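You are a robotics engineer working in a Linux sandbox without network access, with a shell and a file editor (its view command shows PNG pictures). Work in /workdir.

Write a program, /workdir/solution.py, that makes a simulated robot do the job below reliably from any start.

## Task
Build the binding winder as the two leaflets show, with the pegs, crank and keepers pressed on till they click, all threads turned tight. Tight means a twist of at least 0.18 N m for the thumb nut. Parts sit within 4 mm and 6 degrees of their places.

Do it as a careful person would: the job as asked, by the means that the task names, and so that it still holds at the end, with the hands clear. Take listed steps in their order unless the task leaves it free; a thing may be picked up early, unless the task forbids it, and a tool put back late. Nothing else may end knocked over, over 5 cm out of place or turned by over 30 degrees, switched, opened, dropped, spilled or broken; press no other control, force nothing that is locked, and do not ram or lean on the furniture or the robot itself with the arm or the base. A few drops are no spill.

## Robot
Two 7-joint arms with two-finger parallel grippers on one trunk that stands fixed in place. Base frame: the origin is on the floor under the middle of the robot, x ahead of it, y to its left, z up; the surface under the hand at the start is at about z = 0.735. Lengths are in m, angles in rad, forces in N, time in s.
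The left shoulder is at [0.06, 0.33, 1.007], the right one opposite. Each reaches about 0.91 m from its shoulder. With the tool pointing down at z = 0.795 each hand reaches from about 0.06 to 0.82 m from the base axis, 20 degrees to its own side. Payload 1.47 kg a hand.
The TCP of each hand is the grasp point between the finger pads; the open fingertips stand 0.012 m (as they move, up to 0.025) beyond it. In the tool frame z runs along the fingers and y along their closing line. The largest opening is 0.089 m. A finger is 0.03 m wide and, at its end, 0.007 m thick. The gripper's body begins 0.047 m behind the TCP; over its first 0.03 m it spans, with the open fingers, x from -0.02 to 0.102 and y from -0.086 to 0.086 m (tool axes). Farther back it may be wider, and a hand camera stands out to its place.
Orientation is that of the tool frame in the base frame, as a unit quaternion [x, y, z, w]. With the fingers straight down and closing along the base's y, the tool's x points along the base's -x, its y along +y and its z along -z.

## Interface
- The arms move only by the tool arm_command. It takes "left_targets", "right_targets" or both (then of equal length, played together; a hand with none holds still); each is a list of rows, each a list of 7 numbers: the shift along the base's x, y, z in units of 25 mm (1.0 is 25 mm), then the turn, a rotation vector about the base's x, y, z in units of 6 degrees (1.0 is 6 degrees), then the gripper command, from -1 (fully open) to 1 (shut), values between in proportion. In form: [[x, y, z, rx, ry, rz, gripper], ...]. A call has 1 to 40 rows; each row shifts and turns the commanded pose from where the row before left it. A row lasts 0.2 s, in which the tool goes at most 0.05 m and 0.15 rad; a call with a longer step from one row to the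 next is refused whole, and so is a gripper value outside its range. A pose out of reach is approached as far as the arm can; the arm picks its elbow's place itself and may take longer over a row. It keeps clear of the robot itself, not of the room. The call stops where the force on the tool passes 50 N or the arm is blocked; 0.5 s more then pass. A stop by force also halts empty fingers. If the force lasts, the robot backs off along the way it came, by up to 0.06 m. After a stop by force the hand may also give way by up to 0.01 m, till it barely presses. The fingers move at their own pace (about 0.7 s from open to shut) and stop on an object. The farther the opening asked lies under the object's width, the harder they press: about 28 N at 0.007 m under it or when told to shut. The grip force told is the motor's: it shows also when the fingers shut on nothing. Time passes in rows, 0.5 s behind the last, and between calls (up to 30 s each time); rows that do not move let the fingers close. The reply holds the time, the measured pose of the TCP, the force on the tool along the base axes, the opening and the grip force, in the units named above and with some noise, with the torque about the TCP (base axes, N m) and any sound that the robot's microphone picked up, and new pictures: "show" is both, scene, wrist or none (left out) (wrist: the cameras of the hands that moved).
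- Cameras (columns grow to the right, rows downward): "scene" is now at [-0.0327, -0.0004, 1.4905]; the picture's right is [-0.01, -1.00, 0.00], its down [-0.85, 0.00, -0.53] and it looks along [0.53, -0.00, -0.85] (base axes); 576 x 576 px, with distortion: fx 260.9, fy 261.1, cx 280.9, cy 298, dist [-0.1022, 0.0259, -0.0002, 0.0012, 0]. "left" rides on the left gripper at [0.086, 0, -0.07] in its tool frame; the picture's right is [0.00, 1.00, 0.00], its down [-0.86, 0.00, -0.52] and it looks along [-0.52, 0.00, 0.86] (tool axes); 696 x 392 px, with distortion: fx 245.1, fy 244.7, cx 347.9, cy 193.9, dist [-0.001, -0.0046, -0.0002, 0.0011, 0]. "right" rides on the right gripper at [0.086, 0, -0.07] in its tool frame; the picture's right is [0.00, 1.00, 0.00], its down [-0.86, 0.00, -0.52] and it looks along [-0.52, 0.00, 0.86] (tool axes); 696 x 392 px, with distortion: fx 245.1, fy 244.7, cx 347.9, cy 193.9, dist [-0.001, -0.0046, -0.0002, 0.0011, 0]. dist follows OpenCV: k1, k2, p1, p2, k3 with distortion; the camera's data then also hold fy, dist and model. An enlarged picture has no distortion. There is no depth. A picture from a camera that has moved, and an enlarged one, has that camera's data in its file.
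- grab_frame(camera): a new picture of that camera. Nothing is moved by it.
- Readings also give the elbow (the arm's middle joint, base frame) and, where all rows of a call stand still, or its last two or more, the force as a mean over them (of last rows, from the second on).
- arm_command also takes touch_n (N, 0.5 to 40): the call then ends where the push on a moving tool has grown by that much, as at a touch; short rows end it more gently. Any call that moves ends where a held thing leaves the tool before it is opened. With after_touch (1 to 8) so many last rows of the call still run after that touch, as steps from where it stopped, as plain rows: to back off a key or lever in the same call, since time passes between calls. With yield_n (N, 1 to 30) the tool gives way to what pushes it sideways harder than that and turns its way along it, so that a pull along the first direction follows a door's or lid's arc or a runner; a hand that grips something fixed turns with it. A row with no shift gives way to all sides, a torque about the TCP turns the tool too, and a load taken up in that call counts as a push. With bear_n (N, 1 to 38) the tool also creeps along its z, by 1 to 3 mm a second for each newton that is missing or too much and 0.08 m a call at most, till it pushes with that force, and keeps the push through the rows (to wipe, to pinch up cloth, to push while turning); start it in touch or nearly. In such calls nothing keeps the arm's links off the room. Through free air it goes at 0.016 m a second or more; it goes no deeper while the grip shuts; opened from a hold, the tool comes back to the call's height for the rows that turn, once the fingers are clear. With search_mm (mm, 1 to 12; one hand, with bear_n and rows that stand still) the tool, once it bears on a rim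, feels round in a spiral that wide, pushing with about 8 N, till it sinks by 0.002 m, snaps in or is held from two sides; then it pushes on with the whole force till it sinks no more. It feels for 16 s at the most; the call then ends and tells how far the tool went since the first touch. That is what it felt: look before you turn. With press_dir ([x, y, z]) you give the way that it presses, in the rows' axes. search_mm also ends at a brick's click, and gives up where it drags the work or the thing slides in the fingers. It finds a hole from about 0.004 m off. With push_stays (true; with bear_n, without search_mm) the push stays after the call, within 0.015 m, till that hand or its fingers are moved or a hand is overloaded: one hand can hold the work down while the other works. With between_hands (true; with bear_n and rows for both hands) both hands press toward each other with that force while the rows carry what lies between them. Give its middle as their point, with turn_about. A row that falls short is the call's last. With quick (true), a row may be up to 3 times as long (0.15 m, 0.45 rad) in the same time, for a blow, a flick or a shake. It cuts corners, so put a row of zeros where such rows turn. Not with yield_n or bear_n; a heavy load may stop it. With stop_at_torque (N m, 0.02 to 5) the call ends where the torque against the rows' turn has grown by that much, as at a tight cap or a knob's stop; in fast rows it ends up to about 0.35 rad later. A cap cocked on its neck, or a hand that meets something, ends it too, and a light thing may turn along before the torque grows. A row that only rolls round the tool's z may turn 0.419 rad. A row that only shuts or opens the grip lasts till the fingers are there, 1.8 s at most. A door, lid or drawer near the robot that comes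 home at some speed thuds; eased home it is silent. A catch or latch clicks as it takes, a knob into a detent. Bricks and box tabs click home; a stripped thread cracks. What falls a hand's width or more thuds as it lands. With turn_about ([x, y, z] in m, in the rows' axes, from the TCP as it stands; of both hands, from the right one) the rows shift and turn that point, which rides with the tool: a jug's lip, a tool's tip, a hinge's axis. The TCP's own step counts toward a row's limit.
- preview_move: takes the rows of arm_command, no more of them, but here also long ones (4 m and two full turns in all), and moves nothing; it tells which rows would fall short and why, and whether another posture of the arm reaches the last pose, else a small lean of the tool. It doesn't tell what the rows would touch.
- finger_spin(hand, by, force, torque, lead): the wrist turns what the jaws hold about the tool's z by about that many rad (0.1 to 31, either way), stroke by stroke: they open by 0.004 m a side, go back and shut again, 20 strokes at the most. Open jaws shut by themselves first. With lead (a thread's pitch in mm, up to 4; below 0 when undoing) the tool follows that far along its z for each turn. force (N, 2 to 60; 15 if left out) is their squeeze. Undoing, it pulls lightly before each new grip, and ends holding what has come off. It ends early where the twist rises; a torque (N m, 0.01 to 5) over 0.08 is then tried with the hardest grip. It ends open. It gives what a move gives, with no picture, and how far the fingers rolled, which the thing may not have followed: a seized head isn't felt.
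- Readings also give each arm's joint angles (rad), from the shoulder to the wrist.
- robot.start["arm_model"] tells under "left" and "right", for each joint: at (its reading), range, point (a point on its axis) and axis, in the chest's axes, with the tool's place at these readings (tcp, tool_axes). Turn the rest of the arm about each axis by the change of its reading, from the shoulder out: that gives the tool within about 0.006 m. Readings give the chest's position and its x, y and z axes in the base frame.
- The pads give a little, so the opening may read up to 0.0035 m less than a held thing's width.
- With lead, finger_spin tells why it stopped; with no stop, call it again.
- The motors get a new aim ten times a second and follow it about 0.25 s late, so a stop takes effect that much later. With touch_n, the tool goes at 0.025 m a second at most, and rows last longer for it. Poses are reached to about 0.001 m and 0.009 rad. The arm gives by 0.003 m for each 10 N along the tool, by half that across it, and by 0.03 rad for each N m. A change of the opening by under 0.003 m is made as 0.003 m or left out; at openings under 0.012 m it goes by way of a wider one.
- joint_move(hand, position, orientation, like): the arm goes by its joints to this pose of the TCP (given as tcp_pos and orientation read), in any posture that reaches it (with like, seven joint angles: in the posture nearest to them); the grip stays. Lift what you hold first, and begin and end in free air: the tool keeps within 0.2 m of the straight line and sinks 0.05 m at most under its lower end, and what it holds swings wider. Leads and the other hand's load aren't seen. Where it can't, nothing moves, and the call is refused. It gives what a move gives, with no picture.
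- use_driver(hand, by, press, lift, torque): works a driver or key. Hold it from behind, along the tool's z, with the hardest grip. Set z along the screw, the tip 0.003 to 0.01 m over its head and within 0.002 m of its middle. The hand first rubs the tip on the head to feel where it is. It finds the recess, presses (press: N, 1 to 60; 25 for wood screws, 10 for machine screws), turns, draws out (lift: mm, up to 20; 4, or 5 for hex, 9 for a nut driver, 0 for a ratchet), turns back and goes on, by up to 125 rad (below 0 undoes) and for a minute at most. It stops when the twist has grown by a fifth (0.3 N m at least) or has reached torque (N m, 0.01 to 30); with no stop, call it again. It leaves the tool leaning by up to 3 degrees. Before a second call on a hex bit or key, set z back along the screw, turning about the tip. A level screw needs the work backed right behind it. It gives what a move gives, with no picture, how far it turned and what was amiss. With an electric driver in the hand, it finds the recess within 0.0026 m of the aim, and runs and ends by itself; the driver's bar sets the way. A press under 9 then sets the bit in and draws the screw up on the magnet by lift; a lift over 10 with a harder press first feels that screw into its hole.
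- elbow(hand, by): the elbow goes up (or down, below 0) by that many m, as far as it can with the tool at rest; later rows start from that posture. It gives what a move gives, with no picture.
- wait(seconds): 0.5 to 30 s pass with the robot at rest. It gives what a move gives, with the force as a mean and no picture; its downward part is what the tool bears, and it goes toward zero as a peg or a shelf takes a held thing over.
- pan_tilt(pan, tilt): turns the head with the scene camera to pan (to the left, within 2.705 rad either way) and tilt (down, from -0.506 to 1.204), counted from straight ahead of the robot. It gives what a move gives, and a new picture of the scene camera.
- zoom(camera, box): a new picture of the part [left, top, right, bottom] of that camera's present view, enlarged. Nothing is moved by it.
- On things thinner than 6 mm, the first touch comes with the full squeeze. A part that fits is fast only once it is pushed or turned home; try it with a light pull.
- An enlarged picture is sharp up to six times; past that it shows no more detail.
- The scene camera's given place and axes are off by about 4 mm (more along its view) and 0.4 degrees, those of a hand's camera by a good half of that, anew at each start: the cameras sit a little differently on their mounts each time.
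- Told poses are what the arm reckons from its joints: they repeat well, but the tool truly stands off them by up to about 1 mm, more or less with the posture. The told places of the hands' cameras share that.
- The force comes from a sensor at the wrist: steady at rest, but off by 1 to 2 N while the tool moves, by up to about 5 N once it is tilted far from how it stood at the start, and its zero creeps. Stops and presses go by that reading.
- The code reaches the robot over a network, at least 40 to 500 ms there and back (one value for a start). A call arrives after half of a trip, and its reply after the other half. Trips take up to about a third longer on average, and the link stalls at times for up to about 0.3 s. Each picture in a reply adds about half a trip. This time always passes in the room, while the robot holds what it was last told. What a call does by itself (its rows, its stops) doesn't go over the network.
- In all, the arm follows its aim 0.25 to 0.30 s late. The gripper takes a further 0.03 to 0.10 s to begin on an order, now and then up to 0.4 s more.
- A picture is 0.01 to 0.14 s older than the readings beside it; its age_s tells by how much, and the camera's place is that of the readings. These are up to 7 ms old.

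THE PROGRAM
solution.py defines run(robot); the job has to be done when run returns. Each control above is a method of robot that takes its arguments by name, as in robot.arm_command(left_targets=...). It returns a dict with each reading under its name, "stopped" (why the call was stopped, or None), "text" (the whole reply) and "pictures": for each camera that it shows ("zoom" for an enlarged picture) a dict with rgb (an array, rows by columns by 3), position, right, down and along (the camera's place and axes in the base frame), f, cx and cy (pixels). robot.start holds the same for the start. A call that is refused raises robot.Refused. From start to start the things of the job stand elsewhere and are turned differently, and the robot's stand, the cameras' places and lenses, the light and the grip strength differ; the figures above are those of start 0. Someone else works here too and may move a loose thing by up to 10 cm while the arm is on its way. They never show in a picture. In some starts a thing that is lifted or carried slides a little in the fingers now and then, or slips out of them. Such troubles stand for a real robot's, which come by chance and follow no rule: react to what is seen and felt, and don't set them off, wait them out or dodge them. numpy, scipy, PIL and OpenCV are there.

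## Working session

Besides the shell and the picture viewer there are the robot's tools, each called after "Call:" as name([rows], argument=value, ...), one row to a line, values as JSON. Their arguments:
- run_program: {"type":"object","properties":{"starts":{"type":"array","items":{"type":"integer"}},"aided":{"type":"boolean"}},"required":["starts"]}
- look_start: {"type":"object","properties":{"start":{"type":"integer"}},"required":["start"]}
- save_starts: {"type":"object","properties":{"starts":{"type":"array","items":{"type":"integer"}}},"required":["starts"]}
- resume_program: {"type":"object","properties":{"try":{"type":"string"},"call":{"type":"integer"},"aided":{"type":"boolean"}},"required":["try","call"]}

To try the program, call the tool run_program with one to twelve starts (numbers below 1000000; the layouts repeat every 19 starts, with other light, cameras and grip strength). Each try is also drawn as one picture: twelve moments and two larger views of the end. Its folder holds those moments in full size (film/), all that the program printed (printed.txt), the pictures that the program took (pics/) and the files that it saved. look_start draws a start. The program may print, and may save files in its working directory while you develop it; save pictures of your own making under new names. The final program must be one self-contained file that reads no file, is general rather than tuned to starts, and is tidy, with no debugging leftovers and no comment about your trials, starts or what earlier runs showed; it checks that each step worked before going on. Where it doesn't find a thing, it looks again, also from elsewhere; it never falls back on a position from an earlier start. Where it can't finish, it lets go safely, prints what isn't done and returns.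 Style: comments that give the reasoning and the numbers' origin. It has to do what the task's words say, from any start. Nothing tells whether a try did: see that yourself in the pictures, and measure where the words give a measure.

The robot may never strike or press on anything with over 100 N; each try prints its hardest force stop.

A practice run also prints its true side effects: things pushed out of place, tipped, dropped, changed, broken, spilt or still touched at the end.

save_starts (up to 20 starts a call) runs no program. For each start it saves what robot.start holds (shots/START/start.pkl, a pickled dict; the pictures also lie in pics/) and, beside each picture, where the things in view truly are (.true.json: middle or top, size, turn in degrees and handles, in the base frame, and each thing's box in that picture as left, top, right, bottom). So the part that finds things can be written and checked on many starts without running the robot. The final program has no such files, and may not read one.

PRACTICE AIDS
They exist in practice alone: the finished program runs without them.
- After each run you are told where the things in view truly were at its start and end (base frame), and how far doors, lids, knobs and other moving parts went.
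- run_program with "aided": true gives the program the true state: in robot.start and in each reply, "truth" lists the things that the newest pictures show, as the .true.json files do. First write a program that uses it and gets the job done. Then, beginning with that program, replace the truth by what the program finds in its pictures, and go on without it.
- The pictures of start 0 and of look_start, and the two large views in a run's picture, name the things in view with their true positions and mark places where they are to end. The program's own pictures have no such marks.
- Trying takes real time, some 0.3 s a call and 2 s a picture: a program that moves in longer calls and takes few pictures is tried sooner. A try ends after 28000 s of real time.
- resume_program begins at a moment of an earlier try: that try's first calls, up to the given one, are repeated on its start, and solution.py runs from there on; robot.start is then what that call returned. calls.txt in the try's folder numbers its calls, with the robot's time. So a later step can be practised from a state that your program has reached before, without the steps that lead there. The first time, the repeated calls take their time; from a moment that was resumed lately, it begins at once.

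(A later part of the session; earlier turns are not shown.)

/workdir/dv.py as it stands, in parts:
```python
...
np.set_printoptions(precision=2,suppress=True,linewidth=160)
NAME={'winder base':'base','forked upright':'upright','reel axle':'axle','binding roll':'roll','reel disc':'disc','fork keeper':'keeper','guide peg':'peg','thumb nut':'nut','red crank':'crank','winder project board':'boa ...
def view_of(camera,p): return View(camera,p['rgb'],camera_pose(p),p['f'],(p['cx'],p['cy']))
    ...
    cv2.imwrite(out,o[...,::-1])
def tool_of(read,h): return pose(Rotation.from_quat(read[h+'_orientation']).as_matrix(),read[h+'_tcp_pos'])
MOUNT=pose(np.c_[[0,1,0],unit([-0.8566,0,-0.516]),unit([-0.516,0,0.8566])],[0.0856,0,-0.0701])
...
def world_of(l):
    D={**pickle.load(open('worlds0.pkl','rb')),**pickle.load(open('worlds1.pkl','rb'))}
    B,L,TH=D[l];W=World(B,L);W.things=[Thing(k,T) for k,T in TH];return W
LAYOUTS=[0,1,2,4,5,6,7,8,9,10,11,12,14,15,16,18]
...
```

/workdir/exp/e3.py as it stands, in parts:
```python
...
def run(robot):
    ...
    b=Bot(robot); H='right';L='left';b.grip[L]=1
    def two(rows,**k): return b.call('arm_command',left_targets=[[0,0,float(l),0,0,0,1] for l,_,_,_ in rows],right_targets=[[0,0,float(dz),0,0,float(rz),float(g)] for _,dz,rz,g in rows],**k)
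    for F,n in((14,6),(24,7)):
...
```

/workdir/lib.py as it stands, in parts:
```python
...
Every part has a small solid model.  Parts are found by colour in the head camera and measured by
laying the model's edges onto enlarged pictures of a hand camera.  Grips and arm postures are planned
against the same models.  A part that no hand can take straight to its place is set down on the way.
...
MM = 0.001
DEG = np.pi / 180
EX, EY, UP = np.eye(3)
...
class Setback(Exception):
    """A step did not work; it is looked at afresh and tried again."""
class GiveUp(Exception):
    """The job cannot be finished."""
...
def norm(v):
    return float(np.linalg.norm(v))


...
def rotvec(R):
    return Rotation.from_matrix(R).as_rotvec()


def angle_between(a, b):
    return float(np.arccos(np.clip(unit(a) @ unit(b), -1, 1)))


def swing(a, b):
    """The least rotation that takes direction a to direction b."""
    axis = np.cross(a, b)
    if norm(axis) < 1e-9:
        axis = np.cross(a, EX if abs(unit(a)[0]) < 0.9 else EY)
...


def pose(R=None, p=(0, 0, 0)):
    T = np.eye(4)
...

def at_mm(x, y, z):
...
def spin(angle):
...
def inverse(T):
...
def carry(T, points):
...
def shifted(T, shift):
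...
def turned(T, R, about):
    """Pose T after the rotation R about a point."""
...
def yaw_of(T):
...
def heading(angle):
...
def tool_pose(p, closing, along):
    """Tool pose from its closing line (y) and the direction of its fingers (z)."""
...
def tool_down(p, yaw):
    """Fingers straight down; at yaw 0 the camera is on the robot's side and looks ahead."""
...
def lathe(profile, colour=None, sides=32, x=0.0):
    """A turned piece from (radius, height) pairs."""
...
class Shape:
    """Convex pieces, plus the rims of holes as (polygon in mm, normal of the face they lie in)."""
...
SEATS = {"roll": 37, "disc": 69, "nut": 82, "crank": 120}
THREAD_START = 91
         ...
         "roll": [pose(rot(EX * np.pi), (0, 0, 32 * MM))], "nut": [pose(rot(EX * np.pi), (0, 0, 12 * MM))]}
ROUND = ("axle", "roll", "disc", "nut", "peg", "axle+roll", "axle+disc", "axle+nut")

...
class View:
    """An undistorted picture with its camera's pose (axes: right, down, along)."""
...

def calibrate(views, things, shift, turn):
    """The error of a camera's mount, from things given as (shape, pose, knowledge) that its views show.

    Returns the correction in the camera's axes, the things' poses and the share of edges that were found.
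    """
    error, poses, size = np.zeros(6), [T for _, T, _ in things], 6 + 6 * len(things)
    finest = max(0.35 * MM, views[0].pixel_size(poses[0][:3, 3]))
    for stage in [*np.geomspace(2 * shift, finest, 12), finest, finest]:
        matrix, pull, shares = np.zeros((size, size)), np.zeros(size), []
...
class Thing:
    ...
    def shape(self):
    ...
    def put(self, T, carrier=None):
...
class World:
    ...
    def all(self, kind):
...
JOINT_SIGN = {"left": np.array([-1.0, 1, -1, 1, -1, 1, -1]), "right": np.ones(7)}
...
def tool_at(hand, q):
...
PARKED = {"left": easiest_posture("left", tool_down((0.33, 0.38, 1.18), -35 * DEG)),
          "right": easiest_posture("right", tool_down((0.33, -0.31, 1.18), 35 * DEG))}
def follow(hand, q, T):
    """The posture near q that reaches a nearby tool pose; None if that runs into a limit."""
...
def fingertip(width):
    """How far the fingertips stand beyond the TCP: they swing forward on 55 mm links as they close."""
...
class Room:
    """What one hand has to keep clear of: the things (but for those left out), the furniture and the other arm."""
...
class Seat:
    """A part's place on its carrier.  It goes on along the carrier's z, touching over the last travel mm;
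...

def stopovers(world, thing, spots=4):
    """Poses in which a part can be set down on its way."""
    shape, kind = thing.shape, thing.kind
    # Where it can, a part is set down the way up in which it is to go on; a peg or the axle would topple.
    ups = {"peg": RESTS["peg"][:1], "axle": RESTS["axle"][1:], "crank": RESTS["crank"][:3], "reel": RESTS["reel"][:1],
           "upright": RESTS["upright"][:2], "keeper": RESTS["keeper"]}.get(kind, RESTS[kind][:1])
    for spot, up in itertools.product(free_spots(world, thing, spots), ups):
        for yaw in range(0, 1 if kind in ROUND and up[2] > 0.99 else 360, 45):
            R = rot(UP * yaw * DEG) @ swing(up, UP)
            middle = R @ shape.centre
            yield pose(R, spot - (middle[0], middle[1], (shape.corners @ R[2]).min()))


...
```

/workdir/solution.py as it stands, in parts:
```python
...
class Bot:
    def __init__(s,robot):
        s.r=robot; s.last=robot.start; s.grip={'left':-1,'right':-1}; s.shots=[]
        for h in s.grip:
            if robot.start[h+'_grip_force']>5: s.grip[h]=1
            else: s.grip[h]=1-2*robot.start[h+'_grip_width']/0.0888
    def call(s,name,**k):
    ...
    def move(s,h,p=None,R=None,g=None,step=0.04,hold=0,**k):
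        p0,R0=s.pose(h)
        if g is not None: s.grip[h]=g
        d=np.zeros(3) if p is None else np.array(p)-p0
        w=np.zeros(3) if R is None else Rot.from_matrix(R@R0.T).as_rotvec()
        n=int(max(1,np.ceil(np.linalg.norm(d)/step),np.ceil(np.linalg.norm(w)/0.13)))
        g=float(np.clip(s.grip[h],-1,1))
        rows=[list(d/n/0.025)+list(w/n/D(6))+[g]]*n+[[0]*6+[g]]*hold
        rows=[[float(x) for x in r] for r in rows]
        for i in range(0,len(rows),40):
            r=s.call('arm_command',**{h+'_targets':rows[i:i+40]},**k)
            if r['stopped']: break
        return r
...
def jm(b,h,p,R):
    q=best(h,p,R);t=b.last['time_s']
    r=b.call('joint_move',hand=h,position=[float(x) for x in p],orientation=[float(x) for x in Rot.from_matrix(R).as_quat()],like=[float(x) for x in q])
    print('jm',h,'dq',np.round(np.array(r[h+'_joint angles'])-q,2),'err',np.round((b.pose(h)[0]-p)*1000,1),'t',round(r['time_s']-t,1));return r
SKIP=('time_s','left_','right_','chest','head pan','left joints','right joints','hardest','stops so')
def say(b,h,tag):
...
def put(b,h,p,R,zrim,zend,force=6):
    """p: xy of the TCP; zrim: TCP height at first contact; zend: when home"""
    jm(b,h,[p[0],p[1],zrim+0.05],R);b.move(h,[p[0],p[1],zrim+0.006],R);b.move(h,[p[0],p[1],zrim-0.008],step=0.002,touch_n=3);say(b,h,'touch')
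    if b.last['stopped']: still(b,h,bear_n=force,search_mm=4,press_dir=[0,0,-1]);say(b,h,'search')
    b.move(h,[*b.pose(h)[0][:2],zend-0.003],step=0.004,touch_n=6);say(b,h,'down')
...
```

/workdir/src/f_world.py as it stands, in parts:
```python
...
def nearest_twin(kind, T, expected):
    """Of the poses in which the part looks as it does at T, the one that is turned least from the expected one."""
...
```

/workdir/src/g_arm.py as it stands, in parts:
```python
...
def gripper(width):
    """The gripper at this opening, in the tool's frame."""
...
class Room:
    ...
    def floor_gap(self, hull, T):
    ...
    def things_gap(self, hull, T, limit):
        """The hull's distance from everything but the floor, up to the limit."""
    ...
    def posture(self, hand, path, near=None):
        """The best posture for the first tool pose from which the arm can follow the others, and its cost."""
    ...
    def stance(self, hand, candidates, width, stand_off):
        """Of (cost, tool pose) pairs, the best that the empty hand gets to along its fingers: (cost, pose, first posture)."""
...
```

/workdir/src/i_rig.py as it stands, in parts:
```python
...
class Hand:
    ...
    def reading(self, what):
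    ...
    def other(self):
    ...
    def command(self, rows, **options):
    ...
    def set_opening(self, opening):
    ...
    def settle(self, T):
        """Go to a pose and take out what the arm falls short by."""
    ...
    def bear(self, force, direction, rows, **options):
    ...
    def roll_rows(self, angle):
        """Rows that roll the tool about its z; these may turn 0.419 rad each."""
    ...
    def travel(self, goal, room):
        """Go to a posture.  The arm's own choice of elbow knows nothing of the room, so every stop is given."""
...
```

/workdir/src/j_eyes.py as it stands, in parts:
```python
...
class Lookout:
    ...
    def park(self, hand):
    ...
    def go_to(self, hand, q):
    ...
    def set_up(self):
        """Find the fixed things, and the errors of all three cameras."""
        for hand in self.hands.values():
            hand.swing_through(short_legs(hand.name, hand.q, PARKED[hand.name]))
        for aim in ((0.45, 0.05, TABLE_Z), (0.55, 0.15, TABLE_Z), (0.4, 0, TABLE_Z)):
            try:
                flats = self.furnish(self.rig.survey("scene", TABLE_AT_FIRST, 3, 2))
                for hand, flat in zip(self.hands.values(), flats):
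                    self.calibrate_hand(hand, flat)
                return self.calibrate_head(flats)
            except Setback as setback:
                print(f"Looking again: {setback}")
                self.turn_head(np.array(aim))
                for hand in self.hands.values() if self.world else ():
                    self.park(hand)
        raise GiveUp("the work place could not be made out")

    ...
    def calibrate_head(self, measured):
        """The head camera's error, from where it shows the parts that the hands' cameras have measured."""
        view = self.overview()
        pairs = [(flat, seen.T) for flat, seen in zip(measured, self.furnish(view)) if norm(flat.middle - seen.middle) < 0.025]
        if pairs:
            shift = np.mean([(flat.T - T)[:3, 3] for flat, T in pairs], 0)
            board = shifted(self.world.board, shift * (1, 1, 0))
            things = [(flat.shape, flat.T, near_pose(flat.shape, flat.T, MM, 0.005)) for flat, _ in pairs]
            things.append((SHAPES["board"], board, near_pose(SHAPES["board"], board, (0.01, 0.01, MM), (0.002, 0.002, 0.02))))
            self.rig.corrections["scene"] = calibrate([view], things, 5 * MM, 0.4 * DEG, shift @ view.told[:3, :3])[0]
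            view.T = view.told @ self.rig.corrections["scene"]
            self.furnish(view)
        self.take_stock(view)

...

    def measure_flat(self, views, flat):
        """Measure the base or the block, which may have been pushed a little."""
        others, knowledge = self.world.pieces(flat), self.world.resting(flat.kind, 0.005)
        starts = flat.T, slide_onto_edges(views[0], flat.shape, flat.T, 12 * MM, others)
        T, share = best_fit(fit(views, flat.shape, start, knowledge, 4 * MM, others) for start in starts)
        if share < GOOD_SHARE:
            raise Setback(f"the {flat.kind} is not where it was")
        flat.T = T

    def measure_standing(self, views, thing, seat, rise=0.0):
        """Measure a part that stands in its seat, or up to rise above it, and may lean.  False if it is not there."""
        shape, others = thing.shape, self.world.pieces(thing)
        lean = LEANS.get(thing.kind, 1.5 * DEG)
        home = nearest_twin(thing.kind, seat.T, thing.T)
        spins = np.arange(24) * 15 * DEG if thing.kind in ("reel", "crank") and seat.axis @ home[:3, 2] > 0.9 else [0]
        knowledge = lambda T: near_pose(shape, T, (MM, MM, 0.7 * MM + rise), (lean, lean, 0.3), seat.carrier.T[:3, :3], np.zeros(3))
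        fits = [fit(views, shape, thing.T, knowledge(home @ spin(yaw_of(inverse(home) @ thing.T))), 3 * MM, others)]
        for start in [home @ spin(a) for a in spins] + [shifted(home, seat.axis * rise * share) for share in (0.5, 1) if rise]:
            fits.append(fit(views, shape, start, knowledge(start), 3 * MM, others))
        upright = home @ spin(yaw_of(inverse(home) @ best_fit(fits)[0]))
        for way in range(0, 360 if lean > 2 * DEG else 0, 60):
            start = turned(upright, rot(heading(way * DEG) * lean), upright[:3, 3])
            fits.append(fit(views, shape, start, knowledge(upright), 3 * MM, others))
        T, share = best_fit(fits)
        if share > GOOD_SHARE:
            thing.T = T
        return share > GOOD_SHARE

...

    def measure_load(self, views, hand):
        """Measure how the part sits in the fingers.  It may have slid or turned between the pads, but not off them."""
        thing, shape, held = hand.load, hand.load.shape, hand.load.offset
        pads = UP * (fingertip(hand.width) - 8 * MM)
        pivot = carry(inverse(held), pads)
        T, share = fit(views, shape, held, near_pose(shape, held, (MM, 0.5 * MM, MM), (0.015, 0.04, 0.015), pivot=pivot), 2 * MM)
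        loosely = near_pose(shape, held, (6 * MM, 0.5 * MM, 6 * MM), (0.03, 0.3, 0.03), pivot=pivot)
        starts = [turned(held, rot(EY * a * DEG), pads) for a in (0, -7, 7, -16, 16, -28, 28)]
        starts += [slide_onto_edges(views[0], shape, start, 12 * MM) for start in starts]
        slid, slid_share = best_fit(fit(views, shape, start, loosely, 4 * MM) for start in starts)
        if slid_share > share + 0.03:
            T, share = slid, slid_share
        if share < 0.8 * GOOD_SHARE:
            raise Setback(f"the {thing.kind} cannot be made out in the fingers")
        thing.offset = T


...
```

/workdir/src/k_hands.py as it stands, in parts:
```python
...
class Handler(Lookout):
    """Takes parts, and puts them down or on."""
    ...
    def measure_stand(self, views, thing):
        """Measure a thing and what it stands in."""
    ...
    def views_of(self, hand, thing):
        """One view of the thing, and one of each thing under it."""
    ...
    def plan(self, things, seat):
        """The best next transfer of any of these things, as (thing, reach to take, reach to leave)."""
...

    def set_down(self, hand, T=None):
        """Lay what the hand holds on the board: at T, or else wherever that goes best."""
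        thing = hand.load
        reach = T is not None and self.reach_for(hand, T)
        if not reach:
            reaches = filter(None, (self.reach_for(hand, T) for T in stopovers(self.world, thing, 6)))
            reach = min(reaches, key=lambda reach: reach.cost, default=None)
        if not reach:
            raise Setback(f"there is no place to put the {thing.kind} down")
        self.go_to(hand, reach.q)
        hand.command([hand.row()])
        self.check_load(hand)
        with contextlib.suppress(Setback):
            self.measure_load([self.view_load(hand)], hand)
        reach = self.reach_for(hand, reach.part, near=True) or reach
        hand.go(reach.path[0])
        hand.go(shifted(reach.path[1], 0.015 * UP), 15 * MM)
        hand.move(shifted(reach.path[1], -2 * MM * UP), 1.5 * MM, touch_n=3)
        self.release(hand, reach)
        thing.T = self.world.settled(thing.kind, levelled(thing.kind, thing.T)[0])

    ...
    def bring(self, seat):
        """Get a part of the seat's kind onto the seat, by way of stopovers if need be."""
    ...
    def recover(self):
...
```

```bash
cd /workdir; cat > src/l_job.py <<'EOF'


# ---------------------------------------------------------------------------------------------
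# The thumb nut.  The axle turns freely in the block, so one hand brakes it while the other screws.
# ---------------------------------------------------------------------------------------------

PITCH = 1.5 * MM
STROKE = 300 * DEG              # as much as the last joint gives, in whole flats of the twelve-sided nut
NUT_OPENING = 44 * MM
TIGHT = 0.28                    # N m: the 0.18 asked for, and half as much again for the sensor and for friction


class Builder(Handler):

    def nut_stances(self, axle, nut):
        """Which hand screws and which brakes, with the tool pose and the first posture of each."""
        foot, plans = self.seats[axle].T[:3, 3], []
        # The brake is the edge of the shut fingertips, laid on the lower disc's rim between the roll and the upper disc.
        brakes = []
        for way, slope, flip in itertools.product(np.arange(24) * 15 * DEG, (27, 33), (1, -1)):
            along = heading(way) * np.cos(slope * DEG) - UP * np.sin(slope * DEG)
            across = heading(way) * np.sin(slope * DEG) + UP * np.cos(slope * DEG)
            edge = foot + (37 + 4) * MM * UP - 39 * MM * heading(way)
            brakes.append((slope / 60, tool_pose(edge + 6.8 * MM * across - fingertip(0) * along, across * flip, along)))
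        grip = foot + UP * ((THREAD_START + 3) * MM + fingertip(30 * MM))
        rolls = [(0, tool_down(grip, yaw * DEG)) for yaw in range(0, 360, 30)]
        for worker in self.hands.values():
            screw = self.room(worker, axle, nut, parked=True).stance(worker.name, rolls, NUT_OPENING, 0.07)
            if not screw:
                continue
            q = np.r_[screw[2][:6], -2.7 * JOINT_SIGN[worker.name][6]]
            low = follow(worker.name, q, shifted(tool_at(worker.name, q), -0.08 * UP))
            if low is None:
                continue
            swept = [(SWEPT, pose(p=grip - 9 * MM * UP))]
            room = Room(self.world, [], (worker.name, low, NUT_OPENING), swept, 0.5)
            brake = room.stance(worker.other.name, brakes, 0, 0.06)
            if brake:
                plans.append((screw[0] + brake[0], worker, q, brake[1], brake[2]))
        if not plans:
            raise Setback("the hands cannot both get at the reel")
        return min(plans, key=lambda plan: plan[0])[1:]

    def grip_nut(self, worker, q, axle, nut):
        """Grip the nut from above and set the axle upright with it.  Returns the nut's height on the axle."""
        self.go_to(worker, q)
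        worker.command([worker.row(opening=NUT_OPENING)] * 3)
        views = self.views_of(worker, nut)
        self.measure_stand(views, axle)
        seated = Seat("nut", axle, at_mm(0, 0, SEATS["nut"]), 0)
        if not self.measure_standing(views, nut, seated, 9 * MM):
            raise Setback("the nut is not on its thread")
        height = nut.offset[2, 3]
        upright = tool_down(self.seats[axle].T[:3, 3] + UP * (height + 3 * MM + fingertip(30 * MM)),
                            yaw_of(worker.T) + np.pi)
        leaning = turned(upright, swing(UP, axle.T[:3, 2]), self.seats[axle].T[:3, 3])
        worker.settle(shifted(leaning, axle.T[:3, 2] * 0.03))
        worker.move(leaning, 4 * MM, touch_n=6)
        worker.set_opening(0)
        if not 0.027 < worker.width < 0.033:
            raise Setback("the fingers did not close on the nut")
        worker.move(upright, 2 * MM, rest=1)
        axle.T = nearest_twin(axle.kind, self.seats[axle].T, axle.T)
        return height

    def screw_nut(self, axle, nut):
        worker, q, braking, brake_q = self.nut_stances(axle, nut)
        brake, foot = worker.other, self.seats[axle].T[:3, 3]
        height = self.grip_nut(worker, q, axle, nut)
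        braking = shifted(braking, self.seats[axle].T[:3, 3] - foot)
        brake.set_opening(0)
        brake.travel(brake_q, self.room(brake))
        brake.settle(shifted(braking, -0.025 * braking[:3, 2]))
        brake.move(braking, 3 * MM, touch_n=5)
        if norm((brake.T - braking)[:3, 3]) > 3 * MM:
            raise Setback("the braking fingers met something")
        brake.command([brake.row()] * 3)
        # Tilted this far, the force sensor is off by some newtons.
        zero, sign = brake.reading("force")[2], JOINT_SIGN[worker.name][6]
        twist = lambda: float(worker.reading("torque")[2])

        def take_new_grip():
            """The brake is lifted while the fingers are open, or it would tip the axle."""
            brake.move(braking)
            back = sign * (worker.q[6] + 2.7 * sign) // (30 * DEG) * 30 * DEG
            worker.command([worker.row(opening=NUT_OPENING)] * 3 + worker.roll_rows(-back - 1e-3)
                           + [worker.row()] + [worker.row(opening=0)] * 2)
            if not 0.027 < worker.width < 0.033:
                raise Setback("the fingers have lost the nut")

        for _ in range(14):
            # Each stroke begins with a push of as much as the nut will sink in it.
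            sink = np.clip(height - SEATS["nut"] * MM, 0, PITCH * STROKE / (2 * np.pi))
            height -= sink
            slack = twist()
            brake.bear(max(1, 6 + zero), -UP, 4, push_stays=True)
            # The nut runs at 0.025 N m, and the light brake holds about 0.15.
            stopped = worker.command([worker.row(-UP * sink)] + worker.roll_rows(STROKE), stop_at_torque=0.07)["stopped"]
            take_new_grip()
            if stopped or not sink:
                slack = twist()
                for force in (14, 22):
                    brake.bear(force + zero, -UP, 6, push_stays=True)
                    for _ in range(7):
                        worker.command(worker.roll_rows(0.1) + [worker.row()] * 2)
                        if twist() - slack > TIGHT:
                            brake.move(braking)
                            worker.command([worker.row(opening=NUT_OPENING)] * 3)
                            worker.go(shifted(worker.T, 0.08 * UP))
                            brake.go(shifted(braking, -0.06 * braking[:3, 2]))
                            return
                    if twist() - slack < 0.1:
                        break
                take_new_grip()
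        raise Setback("the nut does not come tight")

    # -----------------------------------------------------------------------------------------
    # The job
    # -----------------------------------------------------------------------------------------

    def persist(self, step, *arguments):
        for _ in range(4):
            try:
                return step(*arguments)
            except Setback as setback:
                print(f"Trying again: {setback}")
                self.recover()
        raise GiveUp("a step failed four times")

    def click_home(self, seat):
        clicks = self.rig.clicks
        thing = self.bring(seat)
        if self.rig.clicks == clicks:
            self.persist(self.press, thing)
        return thing

    def merge(self, axle, thing):
        """From here on the thing is a part of the reel."""
        axle.T = axle.T @ spin(yaw_of(thing.offset))
        axle.kind = "reel" if thing.kind == "crank" else "axle+" + thing.kind
        self.world.things.remove(thing)

    def load_reel(self):
        axle = self.bring(Seat("axle", self.world.all("block")[0], at_mm(0, 0, 4), 22))
        for kind, drop in (("roll", 12), ("disc", 6)):
            self.merge(axle, self.bring(Seat(kind, axle, at_mm(0, 0, SEATS[kind]), 134 - SEATS[kind], drop)))
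        nut = self.bring(Seat("nut", axle, at_mm(0, 0, THREAD_START), 134 - THREAD_START, 3))
        self.persist(self.screw_nut, axle, nut)
        self.merge(axle, nut)
        self.merge(axle, self.click_home(Seat("crank", axle, at_mm(0, 0, SEATS["crank"]), 134 - SEATS["crank"], 6)))
        self.stock.append("reel")

    def build_stand(self):
        base = self.world.all("base")[0]
        for x in (-22, 22):
            self.click_home(Seat("peg", base, at_mm(x, -52, 4), 18, 8))
        uprights = [self.bring(Seat("upright", base, at_mm(x, 25, 4), 18, 3)) for x in (-45, 45)]
        if "reel" in self.stock:
            self.bring(Seat("reel", base, pose(np.c_[-UP, EY, EX], np.array([-60, 25, 80]) * MM), 32))
        for upright in uprights:
            self.click_home(Seat("keeper", upright, at_mm(0, 0, 82.5), 9.5, 3))


# The space that the screwing hand sweeps, from its TCP upward.
SWEPT = Shape([lathe([(36, -25), (40, 20), (74, 45), (112, 62), (112, 105), (60, 180)], sides=16)], spacing=6 * MM)


def run(robot):
    builder = Builder(robot)
    try:
        builder.set_up()
        builder.load_reel()
        builder.build_stand()
        print("The binding winder is built.")
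    except GiveUp as reason:
        print(f"Not finished: {reason}.")
    for hand in builder.hands.values():
        builder.park(hand)
EOF
cat > src/z_dev.py <<'EOF'


# ============================ DEVELOPMENT LOGGING (not in the final program) ============================
import pickle, time, traceback, copy, os
_LOG = open("log.txt", "w"); _T0 = time.time(); _S = {"n": 0, "t": 0, "truth": {}, "rec": []}
_NAME = {'base': 'winder base', 'upright': 'forked upright', 'axle': 'reel axle', 'roll': 'binding roll', 'disc': 'reel disc', 'keeper': 'fork keeper',
         'peg': 'guide peg', 'nut': 'thumb nut', 'crank': 'red crank', 'block': 'spindle rest block'}
_STD = ('time_s', 'left_', 'right_', 'chest', 'head pan', 'left joints', 'right joints')
np.set_printoptions(precision=1, suppress=True, linewidth=200)
def _log(*a): print(f"{_S['n']:4d} {_S['t']:6.1f}", *a, file=_LOG, flush=True)
_print = print
def print(*a, **k):
    _print(*a, **k)
    if 'file' not in k: _log('PRINT', *a)
_call = Rig.call
def _rig_call(self, control, **a):
    try: r = _call(self, control, **a)
    except self.robot.Refused as e:
        _log('REFUSED', control, str(e)[:300]); raise
    _S['n'] += 1; _S['t'] = r.get('time_s', _S['t'])
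    if 'truth' in r and r.get('pictures'): _S['truth'] = r['truth']
    extra = [l for l in r['text'].split('\n') if l and not l.startswith(_STD)]
    if control in ('arm_command', 'joint_move'):
        h = a.get('hand') or ('left' if 'left_targets' in a else 'right'); rows = a.get(h + '_targets', [])
        opts = {k: v for k, v in a.items() if k in ('touch_n', 'bear_n', 'search_mm', 'stop_at_torque')}
        _log('   .', control[0], h[0], len(rows), opts or '', np.array(r[h + '_tcp_pos']) * 1000, 'F', r[h + '_force'], 'Tz', r[h + '_torque'][2], 'w', round(r[h + '_grip_width'] * 1000, 1),
             *(['dq', round(float(np.abs(np.array(r[h + '_joint angles']) - a['like']).max()), 2)] if 'like' in a else []), *extra)
    elif [l for l in extra if 'heard' in l or 'sound' in l]: _log('   .', control, *extra)
    return r
Rig.call = _rig_call
_zoom = Rig.zoom
def _rig_zoom(self, *a):
    v = _zoom(self, *a); v.call = _S['n']; return v
Rig.zoom = _rig_zoom
_inframe = View.in_frame
def _in_frame(self, T):
    v = _inframe(self, T); v.call = getattr(self, 'call', None); return v
View.in_frame = _in_frame
def _pack(v):
    return dict(camera=v.camera, T=v.T, f=v.f, centre=v.centre, call=getattr(v, 'call', None), screens=[(s.corners, T) for s, T in v.screens],
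                png=None if getattr(v, 'call', None) else cv2.imencode('.png', v.rgb)[1])
def _snap(w): return dict(board=w.board, leaflets=[(s.corners, T) for s, T in w.leaflets], things=[(t.kind, t.T, t.carrier is not None) for t in w.things])
def _truth(thing):
    L = [t for t in (_S['truth'] or []) if t['name'] == _NAME.get(thing.kind.split('+')[0].replace('reel', 'axle'))]
    if not L: return ''
    m = thing.middle if thing.kind in _NAME else carry(thing.T, (0, 0, 0.067))
    t = min(L, key=lambda t: norm(t['centre'] - m))
    return f"| truth off {(m - t['centre']) * 1000} tilt {angle_between(thing.T[:3, 2], UP) / DEG:.1f}/{t['tilt']} yaw {yaw_of(thing.T) / DEG:.1f}/{t['yaw']}"
_fit = fit
def fit(*a, **k):
    r = _fit(*a, **k); _S.setdefault('fits', []).append(r); return r
def _share(T):
    F = _S.pop('fits', [])
    return max([s for P, s in F if norm((P - T)[:3, 3]) < 1e-6] or [-max([s for _, s in F] or [0])])
def _watch(name, thing_of, views_of):
    inner = getattr(Lookout, name)
    def outer(self, *a):
        thing = thing_of(*a); before, off = thing.T.copy(), thing.offset.copy(); _S['fits'] = []; t0 = time.time(); ok = 'raised'
        rec = dict(name=name, n=_S['n'], kind=thing.kind, before=before, offset=off, world=_snap(self.world), index=self.world.things.index(thing), views=[_pack(v) for v in views_of(*a)], truth=_S['truth'])
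        if name == 'measure_standing': rec['seat'] = (a[2].T, a[2].carrier.T, a[3:] )
        if name == 'measure_load': rec['width'] = a[1].width
        try:
            ok = inner(self, *a); return ok
        finally:
            P = thing.offset if name == 'measure_load' else thing.T
            d = inverse(off) @ thing.offset; rec.update(after=P.copy(), ok=ok); _S['rec'].append(rec)
            mv = (carry(thing.offset, thing.shape.centre) - carry(off, thing.shape.centre)) if name == 'measure_load' else thing.middle - carry(before, thing.shape.centre)
            sh = max([s for _, s in _S['fits']] or [0]) if name == 'refind' else _share(P)
            seat = f"seat off {carry(inverse(a[2].T), thing.T[:3, 3]) * 1000}" if name == 'measure_standing' else ''
            _log(f" M{len(_S['rec']) - 1}", name, thing.kind, '' if ok is None else ok, f"share {sh:.2f} moved {mv * 1000} turn {rotvec(d[:3, :3]) / DEG} {seat} {time.time() - t0:.0f}s", _truth(thing))
    setattr(Lookout, name, outer)
_watch('refind', lambda v, t: t, lambda v, t: [v])
_watch('measure_flat', lambda v, t: t, lambda v, t: v)
_watch('measure_standing', lambda v, t, *r: t, lambda v, *r: v)
_watch('measure_load', lambda v, h: h.load, lambda v, h: v)
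def _describe(r):
    T = r.path[1]; return f"{r.hand[0]} w{r.width * 1000:.0f} tilt{angle_between(T[:3, 2], -UP) / DEG:.0f} az{np.arctan2(T[1, 2], T[0, 2]) / DEG:.0f} c{r.cost:.1f} short{r.short * 1000:.0f} open{r.opening * 1000:.0f} care{r.care}"
_plan = Handler.plan
def _h_plan(self, things, seat):
    t0 = time.time(); _S['rec'].append(dict(name='plan', n=_S['n'], kind=seat.kind, world=_snap(self.world))); r = _plan(self, things, seat)
    _log(f"PLAN M{len(_S['rec']) - 1}", seat.kind, _describe(r[1]), '->', _describe(r[2]), 'seat' if r[2].seat else 'stopover', f"{time.time() - t0:.0f}s real {time.time() - _T0:.0f}"); return r
Handler.plan = _h_plan
def _announce(cls, name):
    inner = getattr(cls, name)
    def outer(self, *a):
        _log(name.upper(), *[x.kind for x in a if hasattr(x, 'kind')]); r = inner(self, *a)
        if name == 'take_stock':
            for t in self.world.things: _log('     ', t.kind, t.middle * 1000, _truth(t))
        if name.startswith('calibrate'): _log('     ', {k: (C[:3, 3] * 1000, rotvec(C[:3, :3]) / DEG * 10) for k, C in self.rig.corrections.items()})
        return r
    setattr(cls, name, outer)
for _c, _n in ((Lookout, 'take_stock'), (Lookout, 'calibrate_hand'), (Lookout, 'calibrate_head'), (Handler, 'take'), (Handler, 'set_down'), (Handler, 'insert'), (Handler, 'press'), (Builder, 'screw_nut')): _announce(_c, _n)
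_run = run
def run(robot):
    if DEV == 'stand': Builder.load_reel = lambda self: None
    if DEV == 'reel': Builder.build_stand = lambda self: None
    try: _run(robot)
    except BaseException:
        _log(traceback.format_exc()); _print(traceback.format_exc()[-400:])
    finally:
        _log('END real', round(time.time() - _T0)); pickle.dump(_S['rec'], open('rec.pkl', 'wb'))
EOF
cat > build.sh <<'EOF'
#!/bin/bash
# ./build.sh [stand|reel|all|final]
cd /workdir; cat src/[a-y]_*.py > lib.py
case "$1" in
  final) cp lib.py solution.py;;
  "") ;;
  *) (cat lib.py; echo "DEV = '$1'"; cat src/z_dev.py) > solution.py;;
esac
python3 -m pyflakes lib.py 2>/dev/null; python3 -c "import lib"
EOF
./build.sh stand; export OMP_NUM_THREADS=1; cat > tn.py <<'EOF'
from dv import *
class R:
    class Refused(Exception): pass
for l in LAYOUTS:
    R.start=pickle.load(open(f'shots/{l}/start.pkl','rb'));b=Builder(R);W=b.world=world_of(l);b.all_found=True
    axle=W.all('axle')[0];s=Seat('axle',W.all('block')[0],at_mm(0,0,4),22);axle.put(s.T,s.carrier);b.seats[axle]=s;axle.kind='axle+disc'
    for k in('roll','disc'): W.things.remove(W.all(k)[0])
    nut=W.all('nut')[0];nut.put(axle.T@at_mm(0,0,91),axle);t0=time.time()
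    try:
        w,q,B,bq=b.nut_stances(axle,nut);print(l,w.name,q,'brake az',round(np.arctan2(B[1,2],B[0,2])/DEG),round(angle_between(B[:3,2],-UP)/DEG),bq,round(time.time()-t0,1))
    except Setback as e: print(l,e)
EOF
python3 tn.py
```

```text
0 the hands cannot both get at the reel
1 the hands cannot both get at the reel
2 the hands cannot both get at the reel
4 the hands cannot both get at the reel
5 the hands cannot both get at the reel
6 the hands cannot both get at the reel
7 the hands cannot both get at the reel
8 the hands cannot both get at the reel
9 the hands cannot both get at the reel
10 the hands cannot both get at the reel
11 the hands cannot both get at the reel
12 the hands cannot both get at the reel
14 the hands cannot both get at the reel
15 the hands cannot both get at the reel
16 the hands cannot both get at the reel
18 the hands cannot both get at the reel
```

```bash
cd /workdir
cat > tn2.py <<'EOF'
from dv import *
W=world_of(0);axle=W.all('axle')[0];s=Seat('axle',W.all('block')[0],at_mm(0,0,4),22);axle.put(s.T,s.carrier);axle.kind='axle+disc'
for k in('roll','disc'): W.things.remove(W.all(k)[0])
nut=W.all('nut')[0];nut.put(axle.T@at_mm(0,0,91),axle);foot=s.T[:3,3]
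grip = foot + UP * ((THREAD_START + 3) * MM + fingertip(30 * MM))
rolls = [(0, tool_down(grip, yaw * DEG)) for yaw in range(0, 360, 30)]
sc=Room(W,[axle,nut],('left',PARKED['left'],.088)).stance('right',rolls,NUT_OPENING,0.07);print(sc and sc[2])
q=np.r_[sc[2][:6],-2.7];low=follow('right',q,shifted(tool_at('right',q),-0.08*UP));print(low)
for way in (-90,-60,-30):
  for slope in (27,33):
    along = heading(way*DEG) * np.cos(slope * DEG) - UP * np.sin(slope * DEG);across = heading(way*DEG) * np.sin(slope * DEG) + UP * np.cos(slope * DEG)
    edge = foot + (37 + 4) * MM * UP - 39 * MM * heading(way*DEG);T=tool_pose(edge + 6.8 * MM * across - fingertip(0) * along, across , along)
    h=gripper(0)
    print(way,slope,[round(1000*x,1) for x in (Room(W).floor_gap(h,T),Room(W).things_gap(h,T,.02),Room(W,W.things,('right',low,.044)).things_gap(h,T,.02),Room(W,W.things,None,[(SWEPT,pose(p=grip-9*MM*UP))]).things_gap(h,T,.02))],Room(W).posture('left',[T]) is not None)
EOF
python3 tn2.py
```

```text
[ 0.13  0.02  0.05  2.11 -0.    1.01 -1.91]
[ 0.13  0.14  0.05  2.22 -0.01  0.79 -2.69]
-90 27 [np.float64(3.8), np.float64(2.7), np.float64(15.6), np.float64(-2.7)] True
-90 33 [np.float64(11.7), np.float64(0.7), np.float64(9.2), np.float64(-8.1)] True
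-60 27 [np.float64(4.0), np.float64(2.7), 20.0, np.float64(-2.2)] True
-60 33 [np.float64(11.7), np.float64(0.7), np.float64(14.1), np.float64(-8.7)] True
-30 27 [np.float64(18.5), np.float64(2.7), 20.0, np.float64(-2.2)] True
-30 33 [np.float64(19.0), np.float64(0.8), 20.0, np.float64(-8.7)] True
```

```bash
cd /workdir; python3 - <<'EOF'
s=open('src/l_job.py').read()
old=s[s.index("# The space that the screwing hand sweeps"):s.index("def run(robot)")]
s=s.replace(old,"")
s=s.replace('''

class Builder(Handler):
''','''# The space that the screwing hand sweeps with fingers, knuckles and camera, from its TCP upward.
SWEPT = Shape([lathe(profile, sides=16) for profile in (
    [(33, -25), (38, 16)], [(42, 14), (56, 30), (74, 50), (74, 66)], [(98, 64), (112, 86), (60, 180)])], spacing=6 * MM)


class Builder(Handler):
''')
s=s.replace("(27, 33), (1, -1)","(27, 30), (1, -1)")
open('src/l_job.py','w').write(s)
EOF
./build.sh stand; OMP_NUM_THREADS=1 python3 tn.py
```

```text
0 right [ 0.13  0.02  0.05  2.11 -0.    1.01 -2.7 ] brake az -60 63 [ 0.64  0.71  0.13  2.22 -0.31 -0.87  1.55] 0.5
1 right [ 0.14  0.3   0.03  1.75 -0.01  1.1  -2.7 ] brake az -45 63 [ 0.77  0.78  0.08  2.04  0.09 -0.78  1.48] 0.4
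2 right [ 0.24  0.02  0.07  2.11 -0.    1.01 -2.7 ] brake az -90 63 [ 0.54  0.52 -0.05  2.01  1.7   0.93 -0.88] 0.9
4 right [ 0.39  0.29  0.07  1.76 -0.02  1.09 -2.7 ] brake az -75 63 [ 0.29  0.39  0.07  2.21  1.84  0.84 -1.  ] 1.0
5 right [ 0.3   0.22  0.09  1.85 -0.02  1.07 -2.7 ] brake az 0 63 [ 1.06  0.53  0.1   2.   -1.65  0.99 -2.27] 1.0
6 right [ 0.36  0.01  0.19  2.12 -0.    1.01 -2.7 ] brake az -105 63 [0.19 0.5  0.08 2.04 1.26 1.15 2.23] 1.0
7 right [ 0.15  0.33  0.03  1.7  -0.01  1.11 -2.7 ] brake az -45 63 [ 0.75  0.78  0.06  2.05  0.04 -0.79 -1.63] 0.6
8 right [ 0.36  0.45  0.06  1.53 -0.03  1.16 -2.7 ] brake az -45 63 [ 0.44  0.64  0.07  2.4  -0.28 -0.99  1.55] 0.9
9 right [-0.08 -0.    0.62  2.13  0.    1.01 -2.7 ] brake az -75 63 [0.37 0.19 0.1  2.52 2.05 0.83 1.99] 0.9
10 left [ 0.79  0.52  0.11  1.42 -0.06  1.2   2.7 ] brake az 75 63 [-0.5   0.14  0.2   2.6   1.32  1.13 -1.12] 1.0
11 right [ 0.42  0.57  0.06  1.34 -0.04  1.23 -2.7 ] brake az -30 63 [ 0.61  0.62  0.07  2.46  0.17 -1.05  1.51] 0.9
12 right [ 0.21  0.02  0.1   2.1  -0.    1.01 -2.7 ] brake az -90 63 [ 0.55  0.53 -0.06  2.01  1.7   0.93 -0.88] 1.4
14 left [ 0.64  0.72  0.06  1.08 -0.04  1.34  2.7 ] brake az 45 63 [-0.05  0.55  0.01  2.66 -0.8  -1.14  1.51] 0.6
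15 right [ 0.33  0.09  0.08  2.02 -0.01  1.03 -2.7 ] brake az -45 63 [ 0.73  0.59  0.1   2.56  0.06 -1.11 -1.63] 1.0
16 right [ 0.12  0.51  0.02  1.43 -0.01  1.2  -2.7 ] brake az -45 63 [ 0.68  0.87  0.08  1.85 -0.03 -0.67  1.51] 0.4
18 right [ 0.37  0.37  0.06  1.64 -0.02  1.13 -2.7 ] brake az -45 63 [ 0.5   0.62  0.06  2.46 -0.22 -1.03 -1.59] 1.0
```

```bash
cd /workdir; ./build.sh stand; wc -l solution.py
```

```text
2474 solution.py
```

Call:
run_program(starts=[3,0], aided=true)

```text
start 3: the program ran to its end; ended at 126 s after 88 calls; force stops 0; side effects: none; picture: runs/013_start3/film.png
truly, at the start (base frame, m): winder base middle [0.497, 0.069, 0.755], turned 39.0 degrees; forked upright middle [0.224, 0.169, 0.79], turned 166.0 degrees; forked upright middle [0.309, 0.45, 0.781], turned 115.0 degrees; reel axle middle [0.524, -0.136, 0.811], turned 162.0 degrees; binding roll middle [0.33, -0.074, 0.76], turned 71.0 degrees; reel disc middle [0.281, -0.213, 0.75], turned -69.0 degrees; fork keeper middle [0.257, 0.255, 0.754], turned 178.0 degrees; guide peg middle [0.255, 0.089, 0.751], turned -43.0 degrees; fork keeper middle [0.348, 0.006, 0.754], turned -164.0 degrees; guide peg middle [0.409, -0.07, 0.751], turned 159.0 degrees; thumb nut middle [0.331, 0.082, 0.75], turned -86.0 degrees; red crank middle [0.555, 0.376, 0.751], turned 165.0 degrees; spindle rest block middle [0.455, -0.19, 0.757], turned -90.0 degrees; winder project board middle [0.38, 0.05, 0.739], turned -90.0 degrees
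truly, at the end (base frame, m): winder base middle [0.497, 0.069, 0.755], turned 39.0 degrees; forked upright middle [0.224, 0.169, 0.79], turned 166.0 degrees; forked upright middle [0.309, 0.45, 0.781], turned 115.0 degrees; reel axle middle [0.524, -0.136, 0.811], turned 162.0 degrees; binding roll middle [0.33, -0.074, 0.76], turned 71.0 degrees; reel disc middle [0.281, -0.213, 0.75], turned -69.0 degrees; fork keeper middle [0.257, 0.255, 0.754], turned 178.0 degrees; guide peg middle [0.255, 0.089, 0.751], turned -43.0 degrees; fork keeper middle [0.348, 0.006, 0.754], turned -164.0 degrees; guide peg middle [0.409, -0.07, 0.751], turned 159.0 degrees; thumb nut middle [0.331, 0.082, 0.75], turned -86.0 degrees; red crank middle [0.555, 0.376, 0.751], turned 165.0 degrees
Looking again: the right camera's views of the block do not agree
Looking again: the right camera's views of the block do not agree
Looking again: the right camera's views of the block do not agree
Not finished: the work place could not be made out.

start 0: the program ran to its end; ended at 80 s after 57 calls; force stops 0; side effects: none; picture: runs/013_start0/film.png
truly, at the start (base frame, m): winder base middle [0.428, -0.008, 0.755], turned -89.0 degrees; forked upright middle [0.433, 0.302, 0.79], turned 48.0 degrees; forked upright middle [0.366, 0.176, 0.79], turned 169.0 degrees; reel axle middle [0.588, -0.231, 0.811], turned -82.0 degrees; binding roll middle [0.31, -0.2, 0.76], turned 142.0 degrees; reel disc middle [0.375, -0.38, 0.75], turned 143.0 degrees; fork keeper middle [0.56, 0.011, 0.754], turned -176.0 degrees; guide peg middle [0.596, 0.158, 0.75], turned -131.0 degrees; fork keeper middle [0.283, 0.298, 0.754], turned -27.0 degrees; guide peg middle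 [0.464, -0.333, 0.751], turned -25.0 degrees; thumb nut middle [0.477, 0.435, 0.741], turned -158.0 degrees; red crank middle [0.527, 0.196, 0.753], turned -135.0 degrees; winder project board middle [0.438, -0.008, 0.739], turned -89.0 degrees; spindle rest block middle [0.517, -0.246, 0.757], turned -89.0 degrees; leaflet middle [0.767, 0.128, 0.868], turned -84.0 degrees; reel leaflet middle [0.791, -0.398, 0.855], turned -91.0 degrees
truly, at the end (base frame, m): winder base middle [0.428, -0.008, 0.755], turned -89.0 degrees; forked upright middle [0.433, 0.302, 0.79], turned 48.0 degrees; forked upright middle [0.366, 0.176, 0.79], turned 169.0 degrees; reel axle middle [0.588, -0.231, 0.811], turned -82.0 degrees; binding roll middle [0.31, -0.2, 0.76], turned 142.0 degrees; reel disc middle [0.375, -0.38, 0.75], turned 143.0 degrees; fork keeper middle [0.56, 0.011, 0.754], turned -176.0 degrees; guide peg middle [0.596, 0.158, 0.75], turned -131.0 degrees; fork keeper middle [0.283, 0.298, 0.754], turned -27.0 degrees; guide peg middle [0.464, -0.333, 0.751], turned -25.0 degrees; thumb nut middle [0.477, 0.435, 0.741], turned -158.0 degrees; red crank middle [0.527, 0.196, 0.753], turned -135.0 degrees
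Looking again: the left camera's views of the base do not agree
Looking again: the left camera's views of the base do not agree
Looking again: the left camera's views of the base do not agree
Not finished: the work place could not be made out.
```

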